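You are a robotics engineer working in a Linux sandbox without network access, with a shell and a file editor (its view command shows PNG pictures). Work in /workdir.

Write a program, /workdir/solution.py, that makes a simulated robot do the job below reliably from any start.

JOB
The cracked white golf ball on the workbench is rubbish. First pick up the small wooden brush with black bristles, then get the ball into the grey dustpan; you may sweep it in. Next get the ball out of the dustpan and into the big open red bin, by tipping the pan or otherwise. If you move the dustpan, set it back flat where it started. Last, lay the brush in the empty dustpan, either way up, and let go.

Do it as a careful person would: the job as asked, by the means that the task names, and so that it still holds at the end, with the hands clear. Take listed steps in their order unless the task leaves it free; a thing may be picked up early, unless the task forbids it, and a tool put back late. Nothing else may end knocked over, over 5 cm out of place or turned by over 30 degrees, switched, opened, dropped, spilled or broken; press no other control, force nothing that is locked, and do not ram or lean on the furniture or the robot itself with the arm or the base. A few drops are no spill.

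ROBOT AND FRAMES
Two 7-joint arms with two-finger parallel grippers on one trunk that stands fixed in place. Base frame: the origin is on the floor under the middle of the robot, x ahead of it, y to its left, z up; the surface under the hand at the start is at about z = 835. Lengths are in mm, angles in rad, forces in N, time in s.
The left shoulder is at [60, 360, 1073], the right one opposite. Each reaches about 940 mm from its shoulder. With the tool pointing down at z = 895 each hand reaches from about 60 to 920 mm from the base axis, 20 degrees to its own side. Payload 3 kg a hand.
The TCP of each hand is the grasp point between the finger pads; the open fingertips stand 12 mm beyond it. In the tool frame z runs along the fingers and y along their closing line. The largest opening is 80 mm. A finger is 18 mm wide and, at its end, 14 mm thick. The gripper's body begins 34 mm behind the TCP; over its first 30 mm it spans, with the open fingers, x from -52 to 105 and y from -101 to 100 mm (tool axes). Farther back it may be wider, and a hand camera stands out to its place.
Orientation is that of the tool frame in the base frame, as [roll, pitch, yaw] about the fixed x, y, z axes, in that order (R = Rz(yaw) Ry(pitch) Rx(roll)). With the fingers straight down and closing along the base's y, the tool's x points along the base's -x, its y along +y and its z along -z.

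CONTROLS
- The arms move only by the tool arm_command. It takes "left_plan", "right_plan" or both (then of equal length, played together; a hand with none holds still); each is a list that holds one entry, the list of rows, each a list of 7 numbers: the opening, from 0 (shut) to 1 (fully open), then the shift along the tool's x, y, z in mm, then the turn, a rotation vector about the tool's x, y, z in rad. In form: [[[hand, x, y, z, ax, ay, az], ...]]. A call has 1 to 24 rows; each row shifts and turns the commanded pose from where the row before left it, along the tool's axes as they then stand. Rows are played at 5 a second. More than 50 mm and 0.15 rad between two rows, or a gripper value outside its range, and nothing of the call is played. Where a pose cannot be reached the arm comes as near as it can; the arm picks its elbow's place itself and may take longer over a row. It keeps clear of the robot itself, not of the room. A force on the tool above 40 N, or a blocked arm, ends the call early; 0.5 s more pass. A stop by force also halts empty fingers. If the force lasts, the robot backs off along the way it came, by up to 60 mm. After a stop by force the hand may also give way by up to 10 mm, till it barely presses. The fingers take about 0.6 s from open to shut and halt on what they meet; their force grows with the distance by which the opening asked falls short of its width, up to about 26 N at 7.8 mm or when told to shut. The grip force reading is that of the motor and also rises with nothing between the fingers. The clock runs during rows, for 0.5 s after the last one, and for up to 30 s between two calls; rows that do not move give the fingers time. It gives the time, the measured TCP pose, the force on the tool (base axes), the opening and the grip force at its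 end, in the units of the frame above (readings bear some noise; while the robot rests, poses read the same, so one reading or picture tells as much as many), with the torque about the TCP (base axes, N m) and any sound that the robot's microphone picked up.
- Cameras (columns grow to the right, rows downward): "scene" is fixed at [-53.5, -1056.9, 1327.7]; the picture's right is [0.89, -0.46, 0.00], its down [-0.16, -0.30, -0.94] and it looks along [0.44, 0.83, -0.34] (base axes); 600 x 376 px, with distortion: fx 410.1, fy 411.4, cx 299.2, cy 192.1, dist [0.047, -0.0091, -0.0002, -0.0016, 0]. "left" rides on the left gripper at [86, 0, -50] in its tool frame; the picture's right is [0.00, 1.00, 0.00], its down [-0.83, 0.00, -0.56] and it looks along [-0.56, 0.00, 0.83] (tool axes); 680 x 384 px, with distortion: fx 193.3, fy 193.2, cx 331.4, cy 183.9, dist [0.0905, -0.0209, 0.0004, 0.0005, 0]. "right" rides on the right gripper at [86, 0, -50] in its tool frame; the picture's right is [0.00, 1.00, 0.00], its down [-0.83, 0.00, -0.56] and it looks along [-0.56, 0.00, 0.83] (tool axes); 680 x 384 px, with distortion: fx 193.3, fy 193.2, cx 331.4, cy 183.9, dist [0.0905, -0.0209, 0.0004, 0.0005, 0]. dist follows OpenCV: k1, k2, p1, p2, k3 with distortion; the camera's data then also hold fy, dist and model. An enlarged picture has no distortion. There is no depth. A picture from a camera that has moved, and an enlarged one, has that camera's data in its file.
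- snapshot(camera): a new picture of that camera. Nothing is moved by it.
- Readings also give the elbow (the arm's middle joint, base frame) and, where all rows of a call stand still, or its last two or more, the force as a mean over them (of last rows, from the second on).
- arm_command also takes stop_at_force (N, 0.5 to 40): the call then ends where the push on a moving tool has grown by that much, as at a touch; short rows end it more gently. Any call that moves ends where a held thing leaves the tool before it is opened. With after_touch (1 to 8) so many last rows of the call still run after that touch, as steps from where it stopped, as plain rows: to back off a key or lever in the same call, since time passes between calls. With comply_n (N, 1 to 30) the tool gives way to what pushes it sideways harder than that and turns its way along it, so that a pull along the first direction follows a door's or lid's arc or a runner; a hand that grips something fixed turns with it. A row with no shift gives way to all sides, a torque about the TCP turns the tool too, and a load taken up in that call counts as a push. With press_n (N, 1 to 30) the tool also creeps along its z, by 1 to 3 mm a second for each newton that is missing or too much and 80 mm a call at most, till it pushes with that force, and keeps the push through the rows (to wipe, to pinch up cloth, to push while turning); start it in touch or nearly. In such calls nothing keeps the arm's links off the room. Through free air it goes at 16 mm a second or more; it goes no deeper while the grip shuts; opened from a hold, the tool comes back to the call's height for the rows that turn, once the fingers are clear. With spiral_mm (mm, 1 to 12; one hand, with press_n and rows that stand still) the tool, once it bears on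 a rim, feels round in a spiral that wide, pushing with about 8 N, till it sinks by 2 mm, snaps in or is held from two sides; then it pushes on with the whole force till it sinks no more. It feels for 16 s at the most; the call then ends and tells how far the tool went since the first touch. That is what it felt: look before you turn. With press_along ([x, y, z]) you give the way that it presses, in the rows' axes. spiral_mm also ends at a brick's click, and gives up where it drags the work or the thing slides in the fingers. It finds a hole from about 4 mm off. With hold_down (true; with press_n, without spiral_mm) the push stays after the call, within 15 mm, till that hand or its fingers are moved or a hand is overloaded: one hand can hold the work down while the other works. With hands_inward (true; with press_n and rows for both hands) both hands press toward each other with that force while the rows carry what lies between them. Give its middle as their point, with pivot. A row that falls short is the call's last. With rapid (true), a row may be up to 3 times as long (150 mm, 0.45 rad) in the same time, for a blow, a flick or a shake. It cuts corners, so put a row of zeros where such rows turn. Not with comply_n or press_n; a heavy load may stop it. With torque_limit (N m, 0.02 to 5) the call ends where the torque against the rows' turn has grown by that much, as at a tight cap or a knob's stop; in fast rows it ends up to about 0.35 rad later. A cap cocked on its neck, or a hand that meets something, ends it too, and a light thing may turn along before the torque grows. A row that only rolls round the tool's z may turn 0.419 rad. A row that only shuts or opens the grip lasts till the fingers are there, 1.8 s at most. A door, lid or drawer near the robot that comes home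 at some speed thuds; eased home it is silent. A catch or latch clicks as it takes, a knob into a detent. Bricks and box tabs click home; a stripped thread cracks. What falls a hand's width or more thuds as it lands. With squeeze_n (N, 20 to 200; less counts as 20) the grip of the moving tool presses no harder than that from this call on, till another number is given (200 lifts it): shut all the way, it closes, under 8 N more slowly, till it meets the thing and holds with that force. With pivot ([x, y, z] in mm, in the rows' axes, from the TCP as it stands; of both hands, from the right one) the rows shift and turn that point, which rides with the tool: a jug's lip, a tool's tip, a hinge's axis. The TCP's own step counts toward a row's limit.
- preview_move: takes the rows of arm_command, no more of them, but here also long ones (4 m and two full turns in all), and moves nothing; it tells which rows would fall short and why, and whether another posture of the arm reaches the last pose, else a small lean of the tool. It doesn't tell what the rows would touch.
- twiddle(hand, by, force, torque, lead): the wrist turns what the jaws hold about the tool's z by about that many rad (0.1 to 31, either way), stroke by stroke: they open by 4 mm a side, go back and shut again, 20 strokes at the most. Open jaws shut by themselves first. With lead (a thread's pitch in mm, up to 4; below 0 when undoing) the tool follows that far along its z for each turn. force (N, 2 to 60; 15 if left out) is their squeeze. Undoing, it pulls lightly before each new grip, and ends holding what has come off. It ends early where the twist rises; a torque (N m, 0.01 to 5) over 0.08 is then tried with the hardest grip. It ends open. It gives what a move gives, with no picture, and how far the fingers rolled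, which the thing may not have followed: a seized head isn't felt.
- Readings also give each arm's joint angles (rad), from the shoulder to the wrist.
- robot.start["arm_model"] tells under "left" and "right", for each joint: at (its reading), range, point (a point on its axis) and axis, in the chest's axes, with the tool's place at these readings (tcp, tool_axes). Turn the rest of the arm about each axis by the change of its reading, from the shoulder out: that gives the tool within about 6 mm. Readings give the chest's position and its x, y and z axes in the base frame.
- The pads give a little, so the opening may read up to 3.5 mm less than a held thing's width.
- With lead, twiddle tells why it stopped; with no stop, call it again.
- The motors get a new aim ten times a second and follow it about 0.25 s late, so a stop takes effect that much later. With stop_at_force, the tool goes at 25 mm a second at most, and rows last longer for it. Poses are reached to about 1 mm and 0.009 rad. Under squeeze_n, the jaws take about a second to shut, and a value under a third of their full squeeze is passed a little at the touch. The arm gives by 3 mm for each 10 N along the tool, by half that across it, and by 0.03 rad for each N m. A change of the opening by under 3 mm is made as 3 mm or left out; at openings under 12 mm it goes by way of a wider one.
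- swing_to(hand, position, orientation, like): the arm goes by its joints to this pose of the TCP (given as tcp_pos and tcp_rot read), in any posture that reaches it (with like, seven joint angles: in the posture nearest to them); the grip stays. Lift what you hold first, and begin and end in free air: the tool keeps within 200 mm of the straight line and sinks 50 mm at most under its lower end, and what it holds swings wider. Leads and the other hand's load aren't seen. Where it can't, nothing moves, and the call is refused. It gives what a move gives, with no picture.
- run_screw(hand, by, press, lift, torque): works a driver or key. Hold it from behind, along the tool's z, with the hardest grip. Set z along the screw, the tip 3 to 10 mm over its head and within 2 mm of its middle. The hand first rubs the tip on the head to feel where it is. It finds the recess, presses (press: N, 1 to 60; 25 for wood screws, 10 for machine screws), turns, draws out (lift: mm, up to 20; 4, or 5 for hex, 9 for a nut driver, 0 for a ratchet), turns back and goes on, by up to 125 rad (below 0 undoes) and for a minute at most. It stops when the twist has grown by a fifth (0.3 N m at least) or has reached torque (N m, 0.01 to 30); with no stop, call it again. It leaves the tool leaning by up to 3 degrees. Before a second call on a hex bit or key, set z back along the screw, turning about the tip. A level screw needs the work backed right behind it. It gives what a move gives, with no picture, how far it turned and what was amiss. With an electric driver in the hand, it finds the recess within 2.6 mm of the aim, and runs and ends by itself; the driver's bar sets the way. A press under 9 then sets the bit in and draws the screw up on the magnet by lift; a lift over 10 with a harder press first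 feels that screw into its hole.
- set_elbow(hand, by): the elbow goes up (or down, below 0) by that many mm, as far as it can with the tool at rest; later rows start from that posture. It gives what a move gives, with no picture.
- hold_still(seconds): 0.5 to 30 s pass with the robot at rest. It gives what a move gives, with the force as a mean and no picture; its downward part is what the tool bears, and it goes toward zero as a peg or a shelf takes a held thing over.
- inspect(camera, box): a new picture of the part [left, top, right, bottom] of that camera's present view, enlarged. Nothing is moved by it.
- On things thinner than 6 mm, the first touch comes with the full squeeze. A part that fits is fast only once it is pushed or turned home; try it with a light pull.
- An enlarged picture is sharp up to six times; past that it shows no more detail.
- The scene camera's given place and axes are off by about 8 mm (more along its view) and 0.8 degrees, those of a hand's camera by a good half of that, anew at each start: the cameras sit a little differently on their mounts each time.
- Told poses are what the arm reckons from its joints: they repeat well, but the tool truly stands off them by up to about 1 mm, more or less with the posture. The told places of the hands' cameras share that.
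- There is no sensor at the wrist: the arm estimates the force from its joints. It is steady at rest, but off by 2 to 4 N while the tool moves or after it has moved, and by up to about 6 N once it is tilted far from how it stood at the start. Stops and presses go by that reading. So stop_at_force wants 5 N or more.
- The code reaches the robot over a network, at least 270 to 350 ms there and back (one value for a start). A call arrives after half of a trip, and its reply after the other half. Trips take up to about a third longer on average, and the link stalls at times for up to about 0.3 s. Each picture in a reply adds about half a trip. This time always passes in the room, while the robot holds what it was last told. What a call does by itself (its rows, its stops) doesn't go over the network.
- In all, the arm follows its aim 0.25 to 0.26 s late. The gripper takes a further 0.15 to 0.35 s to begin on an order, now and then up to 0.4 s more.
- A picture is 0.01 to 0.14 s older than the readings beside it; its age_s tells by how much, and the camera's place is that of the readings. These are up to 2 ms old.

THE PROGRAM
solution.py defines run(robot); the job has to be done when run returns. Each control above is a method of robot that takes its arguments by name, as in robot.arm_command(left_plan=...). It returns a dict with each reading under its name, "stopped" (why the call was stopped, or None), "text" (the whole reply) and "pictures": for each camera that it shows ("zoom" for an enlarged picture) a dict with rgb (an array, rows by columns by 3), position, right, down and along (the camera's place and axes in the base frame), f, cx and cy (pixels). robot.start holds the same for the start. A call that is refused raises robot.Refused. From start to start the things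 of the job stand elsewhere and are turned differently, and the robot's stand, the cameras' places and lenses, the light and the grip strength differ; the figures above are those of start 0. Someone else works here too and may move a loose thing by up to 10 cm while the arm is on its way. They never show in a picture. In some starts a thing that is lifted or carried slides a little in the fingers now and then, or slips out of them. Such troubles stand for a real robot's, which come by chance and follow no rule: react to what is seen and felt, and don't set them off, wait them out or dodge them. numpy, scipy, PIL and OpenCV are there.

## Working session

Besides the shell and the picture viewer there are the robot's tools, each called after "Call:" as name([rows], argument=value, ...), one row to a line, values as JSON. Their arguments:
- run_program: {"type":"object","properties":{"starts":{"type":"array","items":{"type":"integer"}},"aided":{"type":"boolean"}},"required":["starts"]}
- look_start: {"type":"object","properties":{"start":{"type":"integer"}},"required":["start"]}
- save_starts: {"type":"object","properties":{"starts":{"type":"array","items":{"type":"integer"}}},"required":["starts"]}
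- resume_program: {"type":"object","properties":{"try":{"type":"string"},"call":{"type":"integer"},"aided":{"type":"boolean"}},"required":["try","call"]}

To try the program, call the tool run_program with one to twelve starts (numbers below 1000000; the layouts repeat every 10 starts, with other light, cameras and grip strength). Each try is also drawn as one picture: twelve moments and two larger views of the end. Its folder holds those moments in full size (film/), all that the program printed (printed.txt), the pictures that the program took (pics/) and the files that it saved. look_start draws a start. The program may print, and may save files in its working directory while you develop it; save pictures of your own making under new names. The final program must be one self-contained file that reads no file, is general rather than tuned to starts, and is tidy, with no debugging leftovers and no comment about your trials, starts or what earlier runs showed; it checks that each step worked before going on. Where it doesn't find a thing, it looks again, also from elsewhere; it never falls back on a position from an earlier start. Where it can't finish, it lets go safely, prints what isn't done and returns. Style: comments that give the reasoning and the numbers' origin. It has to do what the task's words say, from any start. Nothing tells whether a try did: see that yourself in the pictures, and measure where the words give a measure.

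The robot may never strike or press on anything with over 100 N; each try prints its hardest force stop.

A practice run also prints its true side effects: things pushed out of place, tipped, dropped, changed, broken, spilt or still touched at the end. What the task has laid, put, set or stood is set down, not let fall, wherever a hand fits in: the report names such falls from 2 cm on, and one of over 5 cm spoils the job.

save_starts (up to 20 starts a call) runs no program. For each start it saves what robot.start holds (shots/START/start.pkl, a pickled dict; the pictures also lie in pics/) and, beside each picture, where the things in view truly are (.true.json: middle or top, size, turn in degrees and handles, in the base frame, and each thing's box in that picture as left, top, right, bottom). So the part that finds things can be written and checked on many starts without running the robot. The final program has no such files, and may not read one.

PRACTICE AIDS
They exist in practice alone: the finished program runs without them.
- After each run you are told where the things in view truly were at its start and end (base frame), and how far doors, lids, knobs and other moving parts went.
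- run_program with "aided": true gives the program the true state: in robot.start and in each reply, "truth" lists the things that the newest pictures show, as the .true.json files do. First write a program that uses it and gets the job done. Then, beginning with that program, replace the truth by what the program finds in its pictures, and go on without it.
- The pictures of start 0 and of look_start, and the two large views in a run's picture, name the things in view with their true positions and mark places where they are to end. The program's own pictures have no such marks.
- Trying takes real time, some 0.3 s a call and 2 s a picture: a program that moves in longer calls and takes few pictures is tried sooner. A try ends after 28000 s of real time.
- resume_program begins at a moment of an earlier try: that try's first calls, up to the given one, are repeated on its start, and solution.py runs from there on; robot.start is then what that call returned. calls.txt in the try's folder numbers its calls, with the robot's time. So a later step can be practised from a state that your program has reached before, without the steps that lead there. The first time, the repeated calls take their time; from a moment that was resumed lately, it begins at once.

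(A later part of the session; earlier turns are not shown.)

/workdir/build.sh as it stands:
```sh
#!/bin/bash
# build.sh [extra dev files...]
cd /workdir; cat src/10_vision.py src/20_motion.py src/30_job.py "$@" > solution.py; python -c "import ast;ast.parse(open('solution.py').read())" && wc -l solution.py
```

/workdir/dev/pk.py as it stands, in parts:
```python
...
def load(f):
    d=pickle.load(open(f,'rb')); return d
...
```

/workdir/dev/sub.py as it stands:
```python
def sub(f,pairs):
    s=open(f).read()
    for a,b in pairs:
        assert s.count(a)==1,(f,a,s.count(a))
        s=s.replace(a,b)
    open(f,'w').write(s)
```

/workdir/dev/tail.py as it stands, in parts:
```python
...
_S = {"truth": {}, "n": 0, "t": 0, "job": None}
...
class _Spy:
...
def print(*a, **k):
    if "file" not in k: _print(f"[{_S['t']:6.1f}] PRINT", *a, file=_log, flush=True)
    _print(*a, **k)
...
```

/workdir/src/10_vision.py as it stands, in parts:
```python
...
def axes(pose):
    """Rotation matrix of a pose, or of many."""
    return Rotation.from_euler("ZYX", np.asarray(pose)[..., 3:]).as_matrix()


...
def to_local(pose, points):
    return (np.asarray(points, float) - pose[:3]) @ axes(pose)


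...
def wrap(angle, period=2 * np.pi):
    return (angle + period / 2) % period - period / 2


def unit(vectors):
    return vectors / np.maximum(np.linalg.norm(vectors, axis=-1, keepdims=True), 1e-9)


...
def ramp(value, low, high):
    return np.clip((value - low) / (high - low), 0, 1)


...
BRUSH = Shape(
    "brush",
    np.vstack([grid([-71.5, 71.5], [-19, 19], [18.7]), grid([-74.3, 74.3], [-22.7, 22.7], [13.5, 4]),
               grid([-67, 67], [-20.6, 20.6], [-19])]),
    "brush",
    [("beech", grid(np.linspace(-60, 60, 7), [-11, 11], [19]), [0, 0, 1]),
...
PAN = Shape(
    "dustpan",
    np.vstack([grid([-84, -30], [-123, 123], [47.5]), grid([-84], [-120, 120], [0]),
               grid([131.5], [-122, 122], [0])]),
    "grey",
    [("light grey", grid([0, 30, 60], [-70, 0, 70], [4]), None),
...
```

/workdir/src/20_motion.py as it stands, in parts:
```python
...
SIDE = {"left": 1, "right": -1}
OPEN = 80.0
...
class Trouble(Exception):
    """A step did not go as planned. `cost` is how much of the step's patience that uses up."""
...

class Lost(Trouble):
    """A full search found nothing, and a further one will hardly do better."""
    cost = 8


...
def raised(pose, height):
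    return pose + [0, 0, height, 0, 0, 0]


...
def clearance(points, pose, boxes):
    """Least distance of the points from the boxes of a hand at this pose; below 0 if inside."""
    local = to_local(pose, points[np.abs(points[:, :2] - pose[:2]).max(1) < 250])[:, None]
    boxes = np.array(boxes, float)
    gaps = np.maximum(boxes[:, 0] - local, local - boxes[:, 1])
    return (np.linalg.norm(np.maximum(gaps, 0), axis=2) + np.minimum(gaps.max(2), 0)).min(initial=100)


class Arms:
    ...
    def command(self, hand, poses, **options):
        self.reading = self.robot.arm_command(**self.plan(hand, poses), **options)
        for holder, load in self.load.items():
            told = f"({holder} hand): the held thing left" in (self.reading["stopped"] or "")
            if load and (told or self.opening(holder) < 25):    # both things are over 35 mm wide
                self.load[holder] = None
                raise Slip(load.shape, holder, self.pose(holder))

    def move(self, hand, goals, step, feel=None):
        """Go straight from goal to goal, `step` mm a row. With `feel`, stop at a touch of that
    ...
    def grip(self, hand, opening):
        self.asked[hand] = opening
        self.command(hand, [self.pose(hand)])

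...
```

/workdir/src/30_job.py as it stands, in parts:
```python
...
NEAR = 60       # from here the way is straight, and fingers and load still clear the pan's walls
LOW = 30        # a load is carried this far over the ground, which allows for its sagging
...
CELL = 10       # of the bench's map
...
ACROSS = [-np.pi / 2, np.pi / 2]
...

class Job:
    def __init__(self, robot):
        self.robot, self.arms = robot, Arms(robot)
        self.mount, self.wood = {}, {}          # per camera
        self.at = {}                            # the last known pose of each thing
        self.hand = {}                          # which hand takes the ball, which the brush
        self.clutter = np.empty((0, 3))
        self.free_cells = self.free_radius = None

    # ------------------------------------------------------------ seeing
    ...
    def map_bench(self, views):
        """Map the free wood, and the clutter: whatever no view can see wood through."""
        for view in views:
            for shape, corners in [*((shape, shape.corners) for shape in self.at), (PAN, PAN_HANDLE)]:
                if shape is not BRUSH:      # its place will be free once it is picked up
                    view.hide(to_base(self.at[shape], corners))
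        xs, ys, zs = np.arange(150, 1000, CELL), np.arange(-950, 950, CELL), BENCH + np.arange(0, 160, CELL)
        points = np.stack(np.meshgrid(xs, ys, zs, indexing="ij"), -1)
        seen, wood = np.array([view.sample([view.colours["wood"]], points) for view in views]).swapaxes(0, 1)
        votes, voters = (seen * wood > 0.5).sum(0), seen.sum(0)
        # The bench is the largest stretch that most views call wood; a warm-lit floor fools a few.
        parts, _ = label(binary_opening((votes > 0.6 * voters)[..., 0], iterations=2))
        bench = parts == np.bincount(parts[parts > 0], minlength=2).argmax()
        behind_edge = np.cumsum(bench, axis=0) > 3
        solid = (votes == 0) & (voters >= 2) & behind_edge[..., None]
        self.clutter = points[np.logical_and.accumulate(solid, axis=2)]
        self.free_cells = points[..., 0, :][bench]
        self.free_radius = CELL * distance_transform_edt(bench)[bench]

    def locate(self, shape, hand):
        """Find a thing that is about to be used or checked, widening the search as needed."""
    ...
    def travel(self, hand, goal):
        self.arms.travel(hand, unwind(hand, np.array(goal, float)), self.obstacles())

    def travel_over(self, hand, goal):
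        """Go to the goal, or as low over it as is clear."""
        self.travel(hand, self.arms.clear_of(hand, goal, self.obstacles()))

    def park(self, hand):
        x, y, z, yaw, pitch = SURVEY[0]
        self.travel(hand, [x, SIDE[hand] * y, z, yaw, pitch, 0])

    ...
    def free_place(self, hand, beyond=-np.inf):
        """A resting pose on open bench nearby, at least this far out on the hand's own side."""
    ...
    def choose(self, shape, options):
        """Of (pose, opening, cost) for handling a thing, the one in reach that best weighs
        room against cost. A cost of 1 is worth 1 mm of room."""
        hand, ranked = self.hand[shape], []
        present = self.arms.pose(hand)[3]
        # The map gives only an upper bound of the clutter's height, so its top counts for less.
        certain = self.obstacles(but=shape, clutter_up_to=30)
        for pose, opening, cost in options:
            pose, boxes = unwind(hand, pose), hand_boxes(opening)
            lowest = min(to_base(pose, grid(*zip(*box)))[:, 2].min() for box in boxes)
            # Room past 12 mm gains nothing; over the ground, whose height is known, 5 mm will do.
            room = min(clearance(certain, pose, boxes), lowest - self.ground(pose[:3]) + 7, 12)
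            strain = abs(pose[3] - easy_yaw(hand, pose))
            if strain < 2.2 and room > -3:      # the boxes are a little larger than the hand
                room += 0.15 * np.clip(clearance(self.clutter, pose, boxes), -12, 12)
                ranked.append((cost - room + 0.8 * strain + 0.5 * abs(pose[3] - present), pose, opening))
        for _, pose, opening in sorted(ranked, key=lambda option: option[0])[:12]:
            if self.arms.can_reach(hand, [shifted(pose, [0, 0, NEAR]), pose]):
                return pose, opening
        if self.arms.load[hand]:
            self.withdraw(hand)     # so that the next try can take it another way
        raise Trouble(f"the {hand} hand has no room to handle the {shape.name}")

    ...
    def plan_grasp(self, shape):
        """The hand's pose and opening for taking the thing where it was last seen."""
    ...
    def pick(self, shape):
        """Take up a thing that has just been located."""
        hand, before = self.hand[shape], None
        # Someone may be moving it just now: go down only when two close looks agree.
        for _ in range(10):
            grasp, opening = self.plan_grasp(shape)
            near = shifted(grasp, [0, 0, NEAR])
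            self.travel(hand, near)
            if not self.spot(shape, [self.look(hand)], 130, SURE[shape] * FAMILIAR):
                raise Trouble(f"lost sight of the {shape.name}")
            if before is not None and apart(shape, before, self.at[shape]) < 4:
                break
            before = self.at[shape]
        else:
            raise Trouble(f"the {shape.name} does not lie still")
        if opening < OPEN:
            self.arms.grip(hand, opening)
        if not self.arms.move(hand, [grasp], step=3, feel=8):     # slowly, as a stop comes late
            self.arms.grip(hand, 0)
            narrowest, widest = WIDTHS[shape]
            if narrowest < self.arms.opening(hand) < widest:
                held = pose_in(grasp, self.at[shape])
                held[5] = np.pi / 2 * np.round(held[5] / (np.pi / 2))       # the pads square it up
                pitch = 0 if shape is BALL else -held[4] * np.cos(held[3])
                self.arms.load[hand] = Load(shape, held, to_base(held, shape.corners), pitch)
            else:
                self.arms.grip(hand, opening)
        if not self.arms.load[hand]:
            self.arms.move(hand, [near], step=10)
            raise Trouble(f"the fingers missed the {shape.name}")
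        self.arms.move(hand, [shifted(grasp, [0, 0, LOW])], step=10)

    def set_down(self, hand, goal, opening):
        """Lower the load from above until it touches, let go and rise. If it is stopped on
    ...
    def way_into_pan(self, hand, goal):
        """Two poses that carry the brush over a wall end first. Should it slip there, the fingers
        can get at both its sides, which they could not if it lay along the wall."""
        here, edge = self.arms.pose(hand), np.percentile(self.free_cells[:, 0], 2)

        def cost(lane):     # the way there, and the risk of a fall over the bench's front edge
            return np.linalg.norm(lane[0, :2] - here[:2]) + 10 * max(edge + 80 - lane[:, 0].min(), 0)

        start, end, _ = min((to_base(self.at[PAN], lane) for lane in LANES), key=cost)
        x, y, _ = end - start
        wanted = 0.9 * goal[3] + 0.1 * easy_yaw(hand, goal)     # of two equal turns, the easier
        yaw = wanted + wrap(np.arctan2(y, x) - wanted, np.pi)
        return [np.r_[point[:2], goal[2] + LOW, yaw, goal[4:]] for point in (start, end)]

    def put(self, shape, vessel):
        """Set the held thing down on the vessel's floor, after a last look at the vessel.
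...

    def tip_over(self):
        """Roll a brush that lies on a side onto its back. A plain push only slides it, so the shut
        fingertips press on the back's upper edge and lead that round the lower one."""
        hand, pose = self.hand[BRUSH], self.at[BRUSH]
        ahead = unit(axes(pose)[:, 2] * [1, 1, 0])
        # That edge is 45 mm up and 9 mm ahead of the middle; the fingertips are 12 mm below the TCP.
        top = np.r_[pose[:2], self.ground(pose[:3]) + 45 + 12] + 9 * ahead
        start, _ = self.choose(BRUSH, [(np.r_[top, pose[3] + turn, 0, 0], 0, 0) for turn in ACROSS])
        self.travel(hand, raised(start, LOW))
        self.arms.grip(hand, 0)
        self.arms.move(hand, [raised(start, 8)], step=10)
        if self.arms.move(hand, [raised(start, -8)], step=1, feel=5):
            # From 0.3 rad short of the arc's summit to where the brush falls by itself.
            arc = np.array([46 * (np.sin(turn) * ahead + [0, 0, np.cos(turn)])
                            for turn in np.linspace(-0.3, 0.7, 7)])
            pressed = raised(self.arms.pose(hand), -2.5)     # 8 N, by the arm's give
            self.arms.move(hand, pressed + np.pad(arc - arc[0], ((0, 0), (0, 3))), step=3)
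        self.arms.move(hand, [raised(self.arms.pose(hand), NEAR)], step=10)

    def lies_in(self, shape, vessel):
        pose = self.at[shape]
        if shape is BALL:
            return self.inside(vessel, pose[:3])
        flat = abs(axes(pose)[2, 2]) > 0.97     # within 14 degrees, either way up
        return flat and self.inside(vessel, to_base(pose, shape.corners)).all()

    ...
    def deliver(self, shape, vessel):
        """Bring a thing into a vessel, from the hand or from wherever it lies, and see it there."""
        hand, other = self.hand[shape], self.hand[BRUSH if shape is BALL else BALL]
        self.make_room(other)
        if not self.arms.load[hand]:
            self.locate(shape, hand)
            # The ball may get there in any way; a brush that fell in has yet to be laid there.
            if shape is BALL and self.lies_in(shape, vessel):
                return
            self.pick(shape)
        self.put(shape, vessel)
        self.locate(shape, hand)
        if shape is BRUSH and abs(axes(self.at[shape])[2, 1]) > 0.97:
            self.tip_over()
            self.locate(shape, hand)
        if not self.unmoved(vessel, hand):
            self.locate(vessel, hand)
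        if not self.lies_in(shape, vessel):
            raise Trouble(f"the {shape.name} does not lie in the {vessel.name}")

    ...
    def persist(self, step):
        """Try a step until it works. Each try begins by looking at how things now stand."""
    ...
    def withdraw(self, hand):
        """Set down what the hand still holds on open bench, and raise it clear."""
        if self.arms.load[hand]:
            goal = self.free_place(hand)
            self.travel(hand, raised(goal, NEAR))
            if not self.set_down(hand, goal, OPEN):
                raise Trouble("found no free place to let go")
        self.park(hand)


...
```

Call:
resume_program(try="017_start39", call=55, aided=true)

```text
start 39: the program ran to its end; ended at 153 s after 10 calls; force stops 0; side effects: none; picture: runs/023_start39/film.png
truly, at the start (base frame, mm): shoe brush middle [443.0, -586.0, 854.0], turned 22.0 degrees; cracked golf ball middle [384.0, 106.0, 856.0], turned 72.0 degrees; dustpan top [497.0, -120.0, 840.0], turned 81.0 degrees; red bin middle [496.0, 426.0, 913.0], turned -11.0 degrees
truly, at the end (base frame, mm): shoe brush middle [495.0, -752.0, 854.0], turned 21.0 degrees; cracked golf ball middle [384.0, 106.0, 856.0], turned 72.0 degrees; dustpan top [497.0, -120.0, 840.0], turned 81.0 degrees; red bin middle [496.0, 426.0, 913.0], turned -11.0 degrees; dryer dial middle [635.0, -940.0, 856.0], turned to 0.0 degrees (shut 0.0, open 180.0); top right drawer middle [614.0, -775.0, 715.0], slid to 0.0 (shut 0.0, open 400.0); bench scale tare button middle [674.0, -555.0, 854.0], slid to -0.0 (shut 0.0, open 2.0); bench scale middle [760.0, -500.0, 844.0], turned -90.0 degrees; second right drawer middle [614.0, -775.0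, 572.0], slid to 0.0 (shut 0.0, open 400.0)
truly, parts that move: bench scale tare button slides from 0 (shut) to 2 (open) mm: -0 at the start, -0 to -0 on the way, -0 at the end; dryer dial turns from 0 (shut) to 180 (open) degrees: 0 at the start, 0 to 0 on the way, 0 at the end; top right drawer slides from 0 (shut) to 400 (open) mm: 0 at the start, 0 to 0 on the way, 0 at the end; second right drawer slides from 0 (shut) to 400 (open) mm: 0 at the start, 0 to 0 on the way, 0 at the end
touch tcp 5.7 50.2 F -1.1 -0.7 brush 0.0 858 84
swept tcp 51.7 44.3 F 1.7 1.8 brush 26.9 864 140
up tcp 51.0 102.4 F -1.7 -0.4 brush 38.6 854 180
```

```bash
cd /workdir && python - <<'E'
import sys; sys.path.insert(0,'dev')
from sub import sub
s=open('src/30_job.py').read()
a=s.index('    def tip_over('); b=s.index('    def lies_in(')
s=s[:a]+'''    def set_aside(self, hand):
        """Set the load down on open bench."""
        goal = self.free_place(hand)
        self.travel_over(hand, raised(goal, LOW))
        if not self.set_down(hand, goal, OPEN):
            raise Trouble("found no free place to let go")

    def stroke(self, offset, shift):
        """Press the shut fingertips lightly on the brush, this far off its middle, and draw them along."""
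        hand, pose = self.hand[BRUSH], self.at[BRUSH]
        top = pose[:3] + offset + [0, 0, 21 + 12]       # half the brush, and the fingertips' length
        start, _ = self.choose(BRUSH, [(np.r_[top, pose[3] + turn, 0, 0], 0, 0) for turn in ACROSS])
        self.travel(hand, raised(start, LOW))
        self.arms.grip(hand, 0)
        if self.arms.move(hand, [raised(start, -10)], step=2, feel=5):
            parts = ramp(np.arange(24), 2, 23)      # the first rows stand still while the push builds up
            self.arms.command(hand, list(self.arms.pose(hand) + np.outer(parts, [*shift, 0, 0, 0])), press_n=4)
        self.arms.move(hand, [raised(self.arms.pose(hand), NEAR)], step=10)

    def drag_clear(self):
        """Slide the brush a little way off whatever keeps the fingers from its sides."""
        pose, obstacles = self.at[BRUSH], self.obstacles(but=BRUSH, clutter_up_to=30)
        box = [BRUSH.corners.min(0), BRUSH.corners.max(0) + [0, 0, 100]]

        def room(shift):
            moved = np.r_[pose[:3] + shift, pose[3], 0, 0]
            return min(clearance(obstacles, moved, [box]), moved[0] - self.front_edge - 30)

        shifts = [35 * np.array([np.cos(turn), np.sin(turn), 0]) for turn in pose[3] + np.arange(8) * np.pi / 4]
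        self.stroke(np.zeros(3), max(shifts, key=room))

    def turn_flat(self):
        """A brush that was taken up lying on a side is rolled onto its back, and taken again.
        That is done on the bench, because on the pan's smooth floor it would only slide."""
        hand = self.hand[BRUSH]
        for _ in range(3):
            if not on_side(self.arms.load[hand].pose):
                return
            self.set_aside(hand)
            self.locate(BRUSH, hand)
            if on_side(self.at[BRUSH]):
                # From the wooden back's upper edge to well past the lower one, which it rolls round.
                ahead = unit(axes(self.at[BRUSH])[:, 2] * [1, 1, 0])
                self.stroke(12 * ahead, 48 * ahead)
                self.locate(BRUSH, hand)
            self.pick(BRUSH)

'''+s[b:]
open('src/30_job.py','w').write(s)
sub('src/20_motion.py',[('''class Lost(Trouble):''','''class Cramped(Trouble):
    """No pose for handling a thing is both clear and in reach."""


class Lost(Trouble):''')])
sub('src/30_job.py',[
('''class Job:
''','''def on_side(pose):
    return abs(np.sin(pose[5])) > 0.7


class Job:
'''),
('self.free_cells = self.free_radius = None','self.free_cells = self.free_radius = self.front_edge = None'),
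('''        self.free_radius = CELL * distance_transform_edt(bench)[bench]
''','''        self.free_radius = CELL * distance_transform_edt(bench)[bench]
        self.front_edge = np.percentile(self.free_cells[:, 0], 2)
'''),
('''        here, edge = self.arms.pose(hand), np.percentile(self.free_cells[:, 0], 2)
''','''        here = self.arms.pose(hand)
'''),
('10 * max(edge + 80 - lane','10 * max(self.front_edge + 80 - lane'),
('''            self.withdraw(hand)     # so that the next try can take it another way
        raise Trouble(f"the {hand} hand has no room''','''            self.set_aside(hand)    # so that the next try can take it another way
        raise Cramped(f"the {hand} hand has no room'''),
('''            grasp, opening = self.plan_grasp(shape)
''','''            try:
                grasp, opening = self.plan_grasp(shape)
            except Cramped:
                if shape is BRUSH:
                    self.drag_clear()
                raise
'''),
('''                held[5] = np.pi / 2 * np.round(held[5] / (np.pi / 2))       # the pads square it up
''','''                # The pads square the brush up; its width tells by which faces they hold it.
                held[5] -= wrap(held[5] - np.pi / 2 * (self.arms.opening(hand) < 41.5), np.pi)
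'''),
('''            self.pick(shape)
        self.put(shape, vessel)
        self.locate(shape, hand)
        if shape is BRUSH and abs(axes(self.at[shape])[2, 1]) > 0.97:
            self.tip_over()
            self.locate(shape, hand)
''','''            self.pick(shape)
        if shape is BRUSH:
            self.turn_flat()
        self.put(shape, vessel)
        self.locate(shape, hand)
'''),
('''            goal = self.free_place(hand)
            self.travel(hand, raised(goal, NEAR))
            if not self.set_down(hand, goal, OPEN):
                raise Trouble("found no free place to let go")
        self.park(hand)
''','''            self.set_aside(hand)
        self.park(hand)
'''),
])
E
grep -h -A1 "cmd right 1 .*op 80.0 [34]" runs/01[0-7]*/dev.log | grep -o "op 80.0 [34][0-9]\.[0-9]" | cut -c9-10 | sort | uniq -c;  grep -h "cmd left 1 " runs/010*/dev.log | grep -o "op [34][0-9]\.[0-9]" | cut -c4-7 | sort | uniq -c | tr '\n' ' '
cat > dev/side.py <<'E'

# ---- dev: roll the upright brush onto a side, deliver it; then shove it against the pan's back wall and deliver again
def _state(tag):
    T = _S["truth"]["brush"]; print(tag, to_local(_S["truth"]["dustpan"], T[:3]), "tilt", T[4], "pan", _S["truth"]["dustpan"][:2])
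def run(robot):
    job = _S["job"] = Job(_Spy(robot))
    job.persist(job.survey)
    job.persist(job.take_brush); job.persist(lambda: job.withdraw("right"))
    for off in (13, 16, 11, 14):
        job.locate(BRUSH, "right")
        if on_side(job.at[BRUSH]): break
        a = axes(job.at[BRUSH])[:, 1]; a = a * np.sign(a[0] * (1 if off in (13, 11) else -1)); job.stroke(off * a, 50 * a)
    _state("toppled")
    _state("ok" if job.persist(lambda: job.deliver(BRUSH, PAN)) else "FAILED")
    job.stroke(np.zeros(3), axes(job.at[PAN]) @ [-58, 0, 0]); job.locate(BRUSH, "right"); _state("shoved")
    _state("ok" if job.persist(lambda: job.deliver(BRUSH, PAN)) else "FAILED")
    for hand in SIDE: job.persist(lambda: job.withdraw(hand))
PATIENCE = 9
E
./build.sh dev/tail.py dev/side.py
```

```text
      1 35
      1 36
     56 38
     69 45
     75 46
      2 47
      2 41.0      10 41.2       5 41.3       2 41.4       1 41.6 1243 solution.py
```

Call:
run_program(starts=[39,25,26], aided=true)

```text
start 39: the program ran to its end; ended at 367 s after 157 calls; force stops 1, the hardest at 40 N; side effects: none; picture: runs/024_start39/film.png
truly, at the start (base frame, mm): shoe brush middle [443.0, -586.0, 854.0], turned 22.0 degrees; cracked golf ball middle [384.0, 106.0, 856.0], turned 72.0 degrees; dustpan top [497.0, -120.0, 840.0], turned 81.0 degrees; red bin middle [496.0, 426.0, 913.0], turned -11.0 degrees
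truly, at the end (base frame, mm): shoe brush middle [498.0, -107.0, 858.0], turned -9.0 degrees; cracked golf ball middle [384.0, 106.0, 856.0], turned 72.0 degrees; dustpan top [497.0, -120.0, 840.0], turned 81.0 degrees; red bin middle [496.0, 426.0, 913.0], turned -11.0 degrees; dustpan middle [491.0, -157.0, 867.0], turned 81.0 degrees
truly, parts that move: tester lever turns from 0 (shut) to 88 (open) degrees: -0 at the start, -0 to -0 on the way, -0 at the end; ball washer lid turns from 0 (shut) to 105 (open) degrees: -0 at the start, -0 to -0 on the way, -0 at the end; bench scale tare button slides from 0 (shut) to 2 (open) mm: -0 at the start, -0 to -0 on the way, -0 at the end; top right drawer slides from 0 (shut) to 400 (open) mm: 0 at the start, 0 to 0 on the way, 0 at the end; dryer dial turns from 0 (shut) to 180 (open) degrees: 0 at the start, 0 to 0 on the way, 0 at the end; second right drawer slides from 0 (shut) to 400 (open) mm: 0 at the start, 0 to 0 on the way, 0 at the end
toppled [-580.5 -163.8   19. ] tilt 0.0 pan [ 497. -120.]
ok [11.5  0.8 23. ] tilt 0.0 pan [ 496.9 -119.5]
shoved [-47.4   1.6  22. ] tilt 0.0 pan [ 496.9 -119.5]
Trouble: the right hand has no room to handle the brush
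Trouble: the right hand has no room to handle the brush
ok [12.5  0.9 23. ] tilt 0.0 pan [ 496.9 -119.5]

start 25: the program ran to its end; ended at 365 s after 143 calls; force stops 0; side effects: none; picture: runs/024_start25/film.png
truly, at the start (base frame, mm): shoe brush middle [490.0, -387.0, 854.0], turned 150.0 degrees; cracked golf ball middle [426.0, 76.0, 856.0], turned -106.0 degrees; dustpan top [488.0, -135.0, 840.0], turned -176.0 degrees; red bin middle [510.0, 401.0, 913.0], turned 0.0 degrees
truly, at the end (base frame, mm): shoe brush middle [474.0, -137.0, 858.0], turned -85.0 degrees; cracked golf ball middle [426.0, 76.0, 856.0], turned -106.0 degrees; dustpan top [488.0, -135.0, 840.0], turned -176.0 degrees; red bin middle [510.0, 401.0, 913.0], turned 0.0 degrees; dustpan middle [526.0, -132.0, 867.0], turned -176.0 degrees
truly, parts that move: ball washer lid turns from 0 (shut) to 105 (open) degrees: -0 at the start, -0 to -0 on the way, -0 at the end; ball washer crank turns from 0 (shut) to 360 (open) degrees: -0 at the start, -0 to -0 on the way, -0 at the end; bench scale tare button slides from 0 (shut) to 2 (open) mm: -0 at the start, -0 to -0 on the way, -0 at the end; right bench door turns from 0 (shut) to 100 (open) degrees: 0 at the start, 0 to 0 on the way, 0 at the end; top right drawer slides from 0 (shut) to 400 (open) mm: 0 at the start, 0 to 0 on the way, 0 at the end; tester lever turns from 0 (shut) to 88 (open) degrees: -0 at the start, -0 to -0 on the way, -0 at the end; left bench door turns from 0 (shut) to 100 (open) degrees: 0 at the start, 0 to 0 on the way, 0 at the end
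toppled [ 15.9 327.   19. ] tilt 0.0 pan [ 488.1 -134.7]
ok [14.2  1.4 23. ] tilt 0.0 pan [ 488.1 -134.7]
shoved [-38.9   2.1  22. ] tilt 0.0 pan [ 488.1 -134.7]
Trouble: the right hand has no room to handle the brush
ok [14.2  1.4 23. ] tilt 0.0 pan [ 488.1 -134.7]

start 26: the program ran to its end; ended at 448 s after 198 calls; force stops 0; side effects: none; picture: runs/024_start26/film.png
truly, at the start (base frame, mm): shoe brush middle [459.0, -519.0, 854.0], turned -53.0 degrees; cracked golf ball middle [480.0, 117.0, 856.0], turned -127.0 degrees; dustpan top [524.0, -171.0, 840.0], turned -36.0 degrees; red bin middle [425.0, 384.0, 913.0], turned -4.0 degrees; tester lever middle [894.0, 80.0, 1089.0], turned to -0.0 degrees (shut 0.0, open 88.0); sponge middle [625.0, 120.0, 851.0]; used golf ball middle [690.0, 320.0, 860.0], turned -20.0 degrees; ball sleeve middle [985.0, 145.0, 1440.0], turned 0.0 degrees; used golf ball middle [643.0, 354.0, 860.0], turned -90.0 degrees; used-ball tray middle [665.0, 300.0, 849.0], turned -90.0 degrees; ball sleeve middle [985.0, 90.0, 1440.0], turned 0.0 degrees; dustpan middle [493.0, -149.0, 867.0], turned -36.0 degrees
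truly, at the end (base frame, mm): shoe brush middle [530.0, -185.0, 858.0], turned 54.0 degrees; cracked golf ball middle [480.0, 117.0, 856.0], turned -127.0 degrees; dustpan top [524.0, -171.0, 840.0], turned -36.0 degrees; red bin middle [425.0, 384.0, 913.0], turned -4.0 degrees; dustpan middle [493.0, -149.0, 867.0], turned -36.0 degrees; used golf ball middle [643.0, 354.0, 860.0], turned -90.0 degrees
truly, parts that move: tester lever turns from 0 (shut) to 88 (open) degrees: -0 at the start, -0 to -0 on the way, -0 at the end; ball washer lid turns from 0 (shut) to 105 (open) degrees: -0 at the start, -0 to -0 on the way, -0 at the end; ball washer crank turns from 0 (shut) to 360 (open) degrees: -0 at the start, -0 to -0 on the way, -0 at the end; bench scale tare button slides from 0 (shut) to 2 (open) mm: -0 at the start, -0 to -0 on the way, -0 at the end; top right drawer slides from 0 (shut) to 400 (open) mm: 0 at the start, 0 to 0 on the way, 0 at the end; second right drawer slides from 0 (shut) to 400 (open) mm: 0 at the start, 0 to 0 on the way, 0 at the end; dryer dial turns from 0 (shut) to 180 (open) degrees: 0 at the start, 0 to 0 on the way, 0 at the end; right bench door turns from 0 (shut) to 100 (open) degrees: 0 at the start, 0 to 0 on the way, 0 at the end
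Trouble: the brush slipped out of the right hand
toppled [ 153.9 -311.7   19. ] tilt 0.0 pan [ 523.7 -171.3]
Trouble: the brush slipped out of the right hand
Trouble: the brush slipped out of the right hand
Trouble: the brush slipped out of the right hand
ok [12.5 -6.6 23. ] tilt 0.0 pan [ 523.7 -171.3]
shoved [-43.1  -4.9  22. ] tilt 0.0 pan [ 523.7 -171.3]
Trouble: the right hand has no room to handle the brush
ok [13.1 -7.4 23. ] tilt 0.0 pan [ 523.7 -171.3]
```

```bash
cd /workdir && n=$(grep -n "PRINT shoved" runs/024_start39/dev.log | cut -d: -f1); sed -n "$n,\$p" runs/024_start39/dev.log | cut -c1-175 | head -60; grep -n "stopped" runs/024_start39/dev.log | cut -c1-160
```

```text
[ 284.9] PRINT shoved [-47.4   1.6  22. ] tilt 0.0 pan [ 496.9 -119.5]
[ 287.1]   cmd left 1  [ 449.9  300.  1249.9] op 80.0 80.0 F [1.2 0.  1.6] 
[ 288.3]   cmd right 2  [ 488.5 -166.9 1021.3] op 80.0 80.0 F [ 0.7  1.5 -1.7] 
[ 288.3] FIND brush v25-25 [ 487.7 -166.1  857.5  -10.5    0.     0. ] q=0.83 err [-0.3 -0.1  0.5] -0.5 tilt 0.0 0.6s
[ 288.3] CHOOSE brush [ 487.7 -166.1  890.5   79.5    0.     0. ] 0 room 11.2
[ 294.1]   cmd right 16  [ 486.7 -166.6  921.3] op 80.0 80.0 F [ 0.4  2.1 -0.4] 
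[ 296.1]   cmd right 1  [ 486.9 -166.6  920.9] op 80.0 0.0 F [-0.2  2.2 -1.8] 
[ 300.8]   cmd right 21 5 [ 486.7 -166.3  889.2] op 80.0 0.0 F [ 0.2  0.7 -1.1] stopped in row 19 (right hand): the force on the tool changed by as mu
[ 301.8]   cmd right 24  [ 486.6 -166.3  889.3] op 80.0 10.2 F [ 0.2  1.  -0.1] stopped in row 1 (right hand): the force on the tool passed its limit 
[ 303.8]   cmd right 6  [ 486.6 -166.1  948.7] op 80.0 0.0 F [ 0.6  0.7 -0.6] 
[ 303.8] PRINT Trouble: the right hand has no room to handle the brush
[ 304.9]   cmd left 1  [ 449.9  300.  1249.9] op 80.0 0.0 F [ 0.2 -0.2  1.9] 
[ 308.7]   cmd right 15  [ 488.  -165.9 1020.9] op 80.0 80.0 F [ 0.7  0.2 -0.8] 
[ 308.7] FIND brush v26-26 [ 489.8 -166.3  857.5  -10.7    0.     0. ] q=0.79 err [-0.2 -0.3  0.5] 0.3 tilt 0.0 0.6s
[ 308.7] CHOOSE brush [ 489.8 -166.3  890.5   79.3    0.     0. ] 0 room 11.2
[ 314.4]   cmd right 16  [ 489.9 -166.5  920.7] op 80.0 80.0 F [0.6 0.3 0.3] 
[ 316.1]   cmd right 1  [ 489.8 -166.5  920.8] op 80.0 0.0 F [0.5 0.4 1.2] 
[ 320.7]   cmd right 21 5 [ 490.1 -166.2  889.1] op 80.0 0.0 F [ 0.5  0.9 -1.5] stopped in row 19 (right hand): the force on the tool changed by as mu
[ 326.4]   cmd right 24  [ 497.  -131.7  889.3] op 80.0 0.0 F [-0.2 -1.5  4.1] 
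[ 328.4]   cmd right 6  [ 497.  -131.3  947.2] op 80.0 0.0 F [-1.2  0.5 -0.4] 
[ 328.4] PRINT Trouble: the right hand has no room to handle the brush
[ 329.4]   cmd left 1  [ 449.8  300.1 1250.1] op 80.0 0.0 F [ 1.7 -0.3  2.7] 
[ 333.2]   cmd right 15  [ 489.1 -165.6 1021.9] op 80.0 80.0 F [ 1.4  1.2 -0.1] 
[ 333.2] FIND brush v27-27 [ 496.7 -132.2  857.5  169.5    0.     0. ] q=0.93 err [ 0.7 -0.2 -0.5] -0.5 tilt 0.0 0.6s
[ 333.2] CHOOSE brush [ 496.7 -132.2  867.5  -10.5    0.     0. ] 54 room 3.1
[ 336.7]   cmd right 4  [ 496.8 -131.8  926.4] op 80.0 80.0 F [-1.   0.6  0.2] 
[ 336.7] FIND brush v28-28 [ 497.1 -132.5  857.5  169.6    0.     0. ] q=0.91 err [ 1.1 -0.5 -0.5] -0.4 tilt 0.0 0.4s
[ 336.7] CHOOSE brush [ 497.1 -132.5  867.5  -10.4    0.     0. ] 54 room 3.0
[ 339.6]   cmd right 2  [ 496.8 -133.3  928.3] op 80.0 80.0 F [-1.   1.8 -0.2] 
[ 339.6] FIND brush v29-29 [ 497.3 -132.5  857.5  -10.4    0.     0. ] q=0.93 err [ 1.3 -0.5 -0.5] -0.4 tilt 0.0 0.4s
[ 342.1]   cmd right 1  [ 496.7 -133.2  928.2] op 80.0 53.9 F [-0.7  1.8 -0.3] 
[ 347.1]   cmd right 21 8 [ 497.5 -132.6  867.7] op 80.0 53.9 F [-0.5  1.3  0.6] 
[ 348.9]   cmd right 1  [ 497.5 -132.6  867.6] op 80.0 45.9 F [-0.5  1.2  0.6] 
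[ 350.3]   cmd right 3  [ 496.4 -132.4  896.9] op 80.0 45.9 F [ 0.6 -0.9 -1.6] 
[ 350.3] CHOOSE brush [ 498.2 -107.6  867.5   -8.8   -0.     0. ] 80.0 room 8.3
[ 352.4]   cmd right 5  [ 498.3 -107.5  897.5] op 80.0 45.9 F [ 0.2  0.2 -1. ] 
[ 353.6]   cmd right 1 10 [ 498.7 -107.6  889.4] op 80.0 45.9 F [ 0.5  1.5 -0.1] 
[ 357.2]   cmd right 19 6 [ 498.6 -107.6  868. ] op 80.0 45.9 F [-0.6  0.5  2.1] stopped in row 14 (right hand): the force on the tool changed by as mu
[ 358.7]   cmd right 1  [ 498.6 -107.6  868. ] op 80.0 80.0 F [0.1 1.3 0.3] 
[ 359.9]   cmd right 2  [ 497.9 -108.   897.5] op 80.0 80.0 F [-0.5  0.8 -1.6] 
[ 361.7]   cmd right 5  [ 498.4 -107.6 1021.4] op 80.0 80.0 F [1.4 0.2 0.7] 
[ 361.7] FIND brush v30-30 [ 498.  -107.8  857.5   -9.2    0.     0. ] q=0.95 err [ 0.  -0.8 -0.5] -0.2 tilt 0.0 0.6s
[ 361.7] REFINE dustpan v31-31 [ 499.5 -119.9  835.    80.9    0.     0. ] q=0.83 err [ 2.6 -0.5  0. ] -0.1 tilt 0.0 0.0s
[ 361.7] PRINT ok [12.5  0.9 23. ] tilt 0.0 pan [ 496.9 -119.5]
[ 364.4]   cmd left 1  [ 449.8  300.1 1250.1] op 80.0 80.0 F [0.6 0.5 1.5] 
[ 367.1]   cmd right 9  [ 449.4 -301.  1249. ] op 80.0 80.0 F [-0.8 -0.4 -1.7] 
36:[  92.3]   cmd right 20 6 [ 540.6 -640.3  863.4] op 80.0 45.9 F [0.2 1.8 0.3] stopped in row 14 (right hand): the force on the tool changed by as mu
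46:[ 117.1]   cmd right 20 5 [ 545.4 -651.3  886. ] op 80.0 0.0 F [-1.3  1.8 -0.9] stopped in row 18 (right hand): the force on the tool changed by as mu
55:[ 143.3]   cmd right 20 5 [ 553.  -670.6  886.1] op 80.0 0.0 F [-0.9  0.3 -0.1] stopped in row 18 (right hand): the force on the tool changed by as mu
64:[ 169.9]   cmd right 20 5 [ 560.3 -693.3  886. ] op 80.0 0.0 F [ 0.   1.2 -1.1] stopped in row 18 (right hand): the force on the tool changed by as mu
73:[ 196.0]   cmd right 21 5 [ 560.5 -707.5  886.1] op 80.0 0.0 F [0.  0.6 0.8] stopped in row 19 (right hand): the force on the tool changed by as mu
98:[ 256.4]   cmd right 20 6 [ 499.  -107.7  867.4] op 80.0 45.9 F [0.2 0.3 0.5] stopped in row 14 (right hand): the force on the tool changed by as mu
108:[ 273.4]   cmd right 20 5 [ 498.6 -108.   889.7] op 80.0 0.0 F [0.5 0.3 0.7] stopped in row 18 (right hand): the force on the tool changed by as mu
120:[ 300.8]   cmd right 21 5 [ 486.7 -166.3  889.2] op 80.0 0.0 F [ 0.2  0.7 -1.1] stopped in row 19 (right hand): the force on the tool changed by as mu
121:[ 301.8]   cmd right 24  [ 486.6 -166.3  889.3] op 80.0 10.2 F [ 0.2  1.  -0.1] stopped in row 1 (right hand): the force on the tool passed its limit 
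130:[ 320.7]   cmd right 21 5 [ 490.1 -166.2  889.1] op 80.0 0.0 F [ 0.5  0.9 -1.5] stopped in row 19 (right hand): the force on the tool changed by as mu
150:[ 357.2]   cmd right 19 6 [ 498.6 -107.6  868. ] op 80.0 45.9 F [-0.6  0.5  2.1] stopped in row 14 (right hand): the force on the tool changed by as mu
```

```bash
cd /workdir && python - <<'E'
import sys; sys.path.insert(0,'dev')
from sub import sub
sub('src/30_job.py',[
('''        """Press the shut fingertips lightly on the brush, this far off its middle, and draw them along."""
        hand, pose = self.hand[BRUSH], self.at[BRUSH]
''','''        """Press the fingertips lightly on the brush, this far off its middle, and draw them along."""
        hand, pose = self.hand[BRUSH], self.at[BRUSH]
        gap = 16        # under 12 mm the fingers would flick open at each new order
'''),
('''        start, _ = self.choose(BRUSH, [(np.r_[top, pose[3] + turn, 0, 0], 0, 0) for turn in ACROSS])
        self.travel(hand, raised(start, LOW))
        self.arms.grip(hand, 0)
''','''        start, _ = self.choose(BRUSH, [(np.r_[top, pose[3] + turn, 0, 0], gap, 0) for turn in ACROSS])
        self.travel(hand, raised(start, LOW))
        self.arms.grip(hand, gap)
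''')])
E
./build.sh dev/tail.py
```

```text
1226 solution.py
```

Call:
resume_program(try="017_start39", call=55, aided=true)

```text
start 39: the program ran to its end; ended at 529 s after 157 calls; force stops 0; side effects: none; picture: runs/025_start39/film.png
truly, at the start (base frame, mm): shoe brush middle [443.0, -586.0, 854.0], turned 22.0 degrees; cracked golf ball middle [384.0, 106.0, 856.0], turned 72.0 degrees; dustpan top [497.0, -120.0, 840.0], turned 81.0 degrees; red bin middle [496.0, 426.0, 913.0], turned -11.0 degrees
truly, at the end (base frame, mm): shoe brush middle [497.0, -79.0, 858.0], turned -9.0 degrees; cracked golf ball middle [524.0, 428.0, 862.0], turned 127.0 degrees; dustpan top [497.0, -120.0, 840.0], turned 81.0 degrees; red bin middle [496.0, 426.0, 913.0], turned -11.0 degrees; dustpan middle [491.0, -157.0, 867.0], turned 81.0 degrees
truly, parts that move: bench scale tare button slides from 0 (shut) to 2 (open) mm: -0 at the start, -0 to -0 on the way, -0 at the end; dryer dial turns from 0 (shut) to 180 (open) degrees: 0 at the start, 0 to 0 on the way, 0 at the end; top right drawer slides from 0 (shut) to 400 (open) mm: 0 at the start, 0 to 0 on the way, 0 at the end; tester lever turns from 0 (shut) to 88 (open) degrees: -0 at the start, -0 to -0 on the way, -0 at the end; ball washer lid turns from 0 (shut) to 105 (open) degrees: -0 at the start, -0 to -0 on the way, -0 at the end; second right drawer slides from 0 (shut) to 400 (open) mm: 0 at the start, 0 to 0 on the way, 0 at the end; left bench door turns from 0 (shut) to 100 (open) degrees: 0 at the start, 0 to 0 on the way, 0 at the end; top left drawer slides from 0 (shut) to 400 (open) mm: 0 at the start, 0 to 0 on the way, 0 at the end
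The job is done.
```

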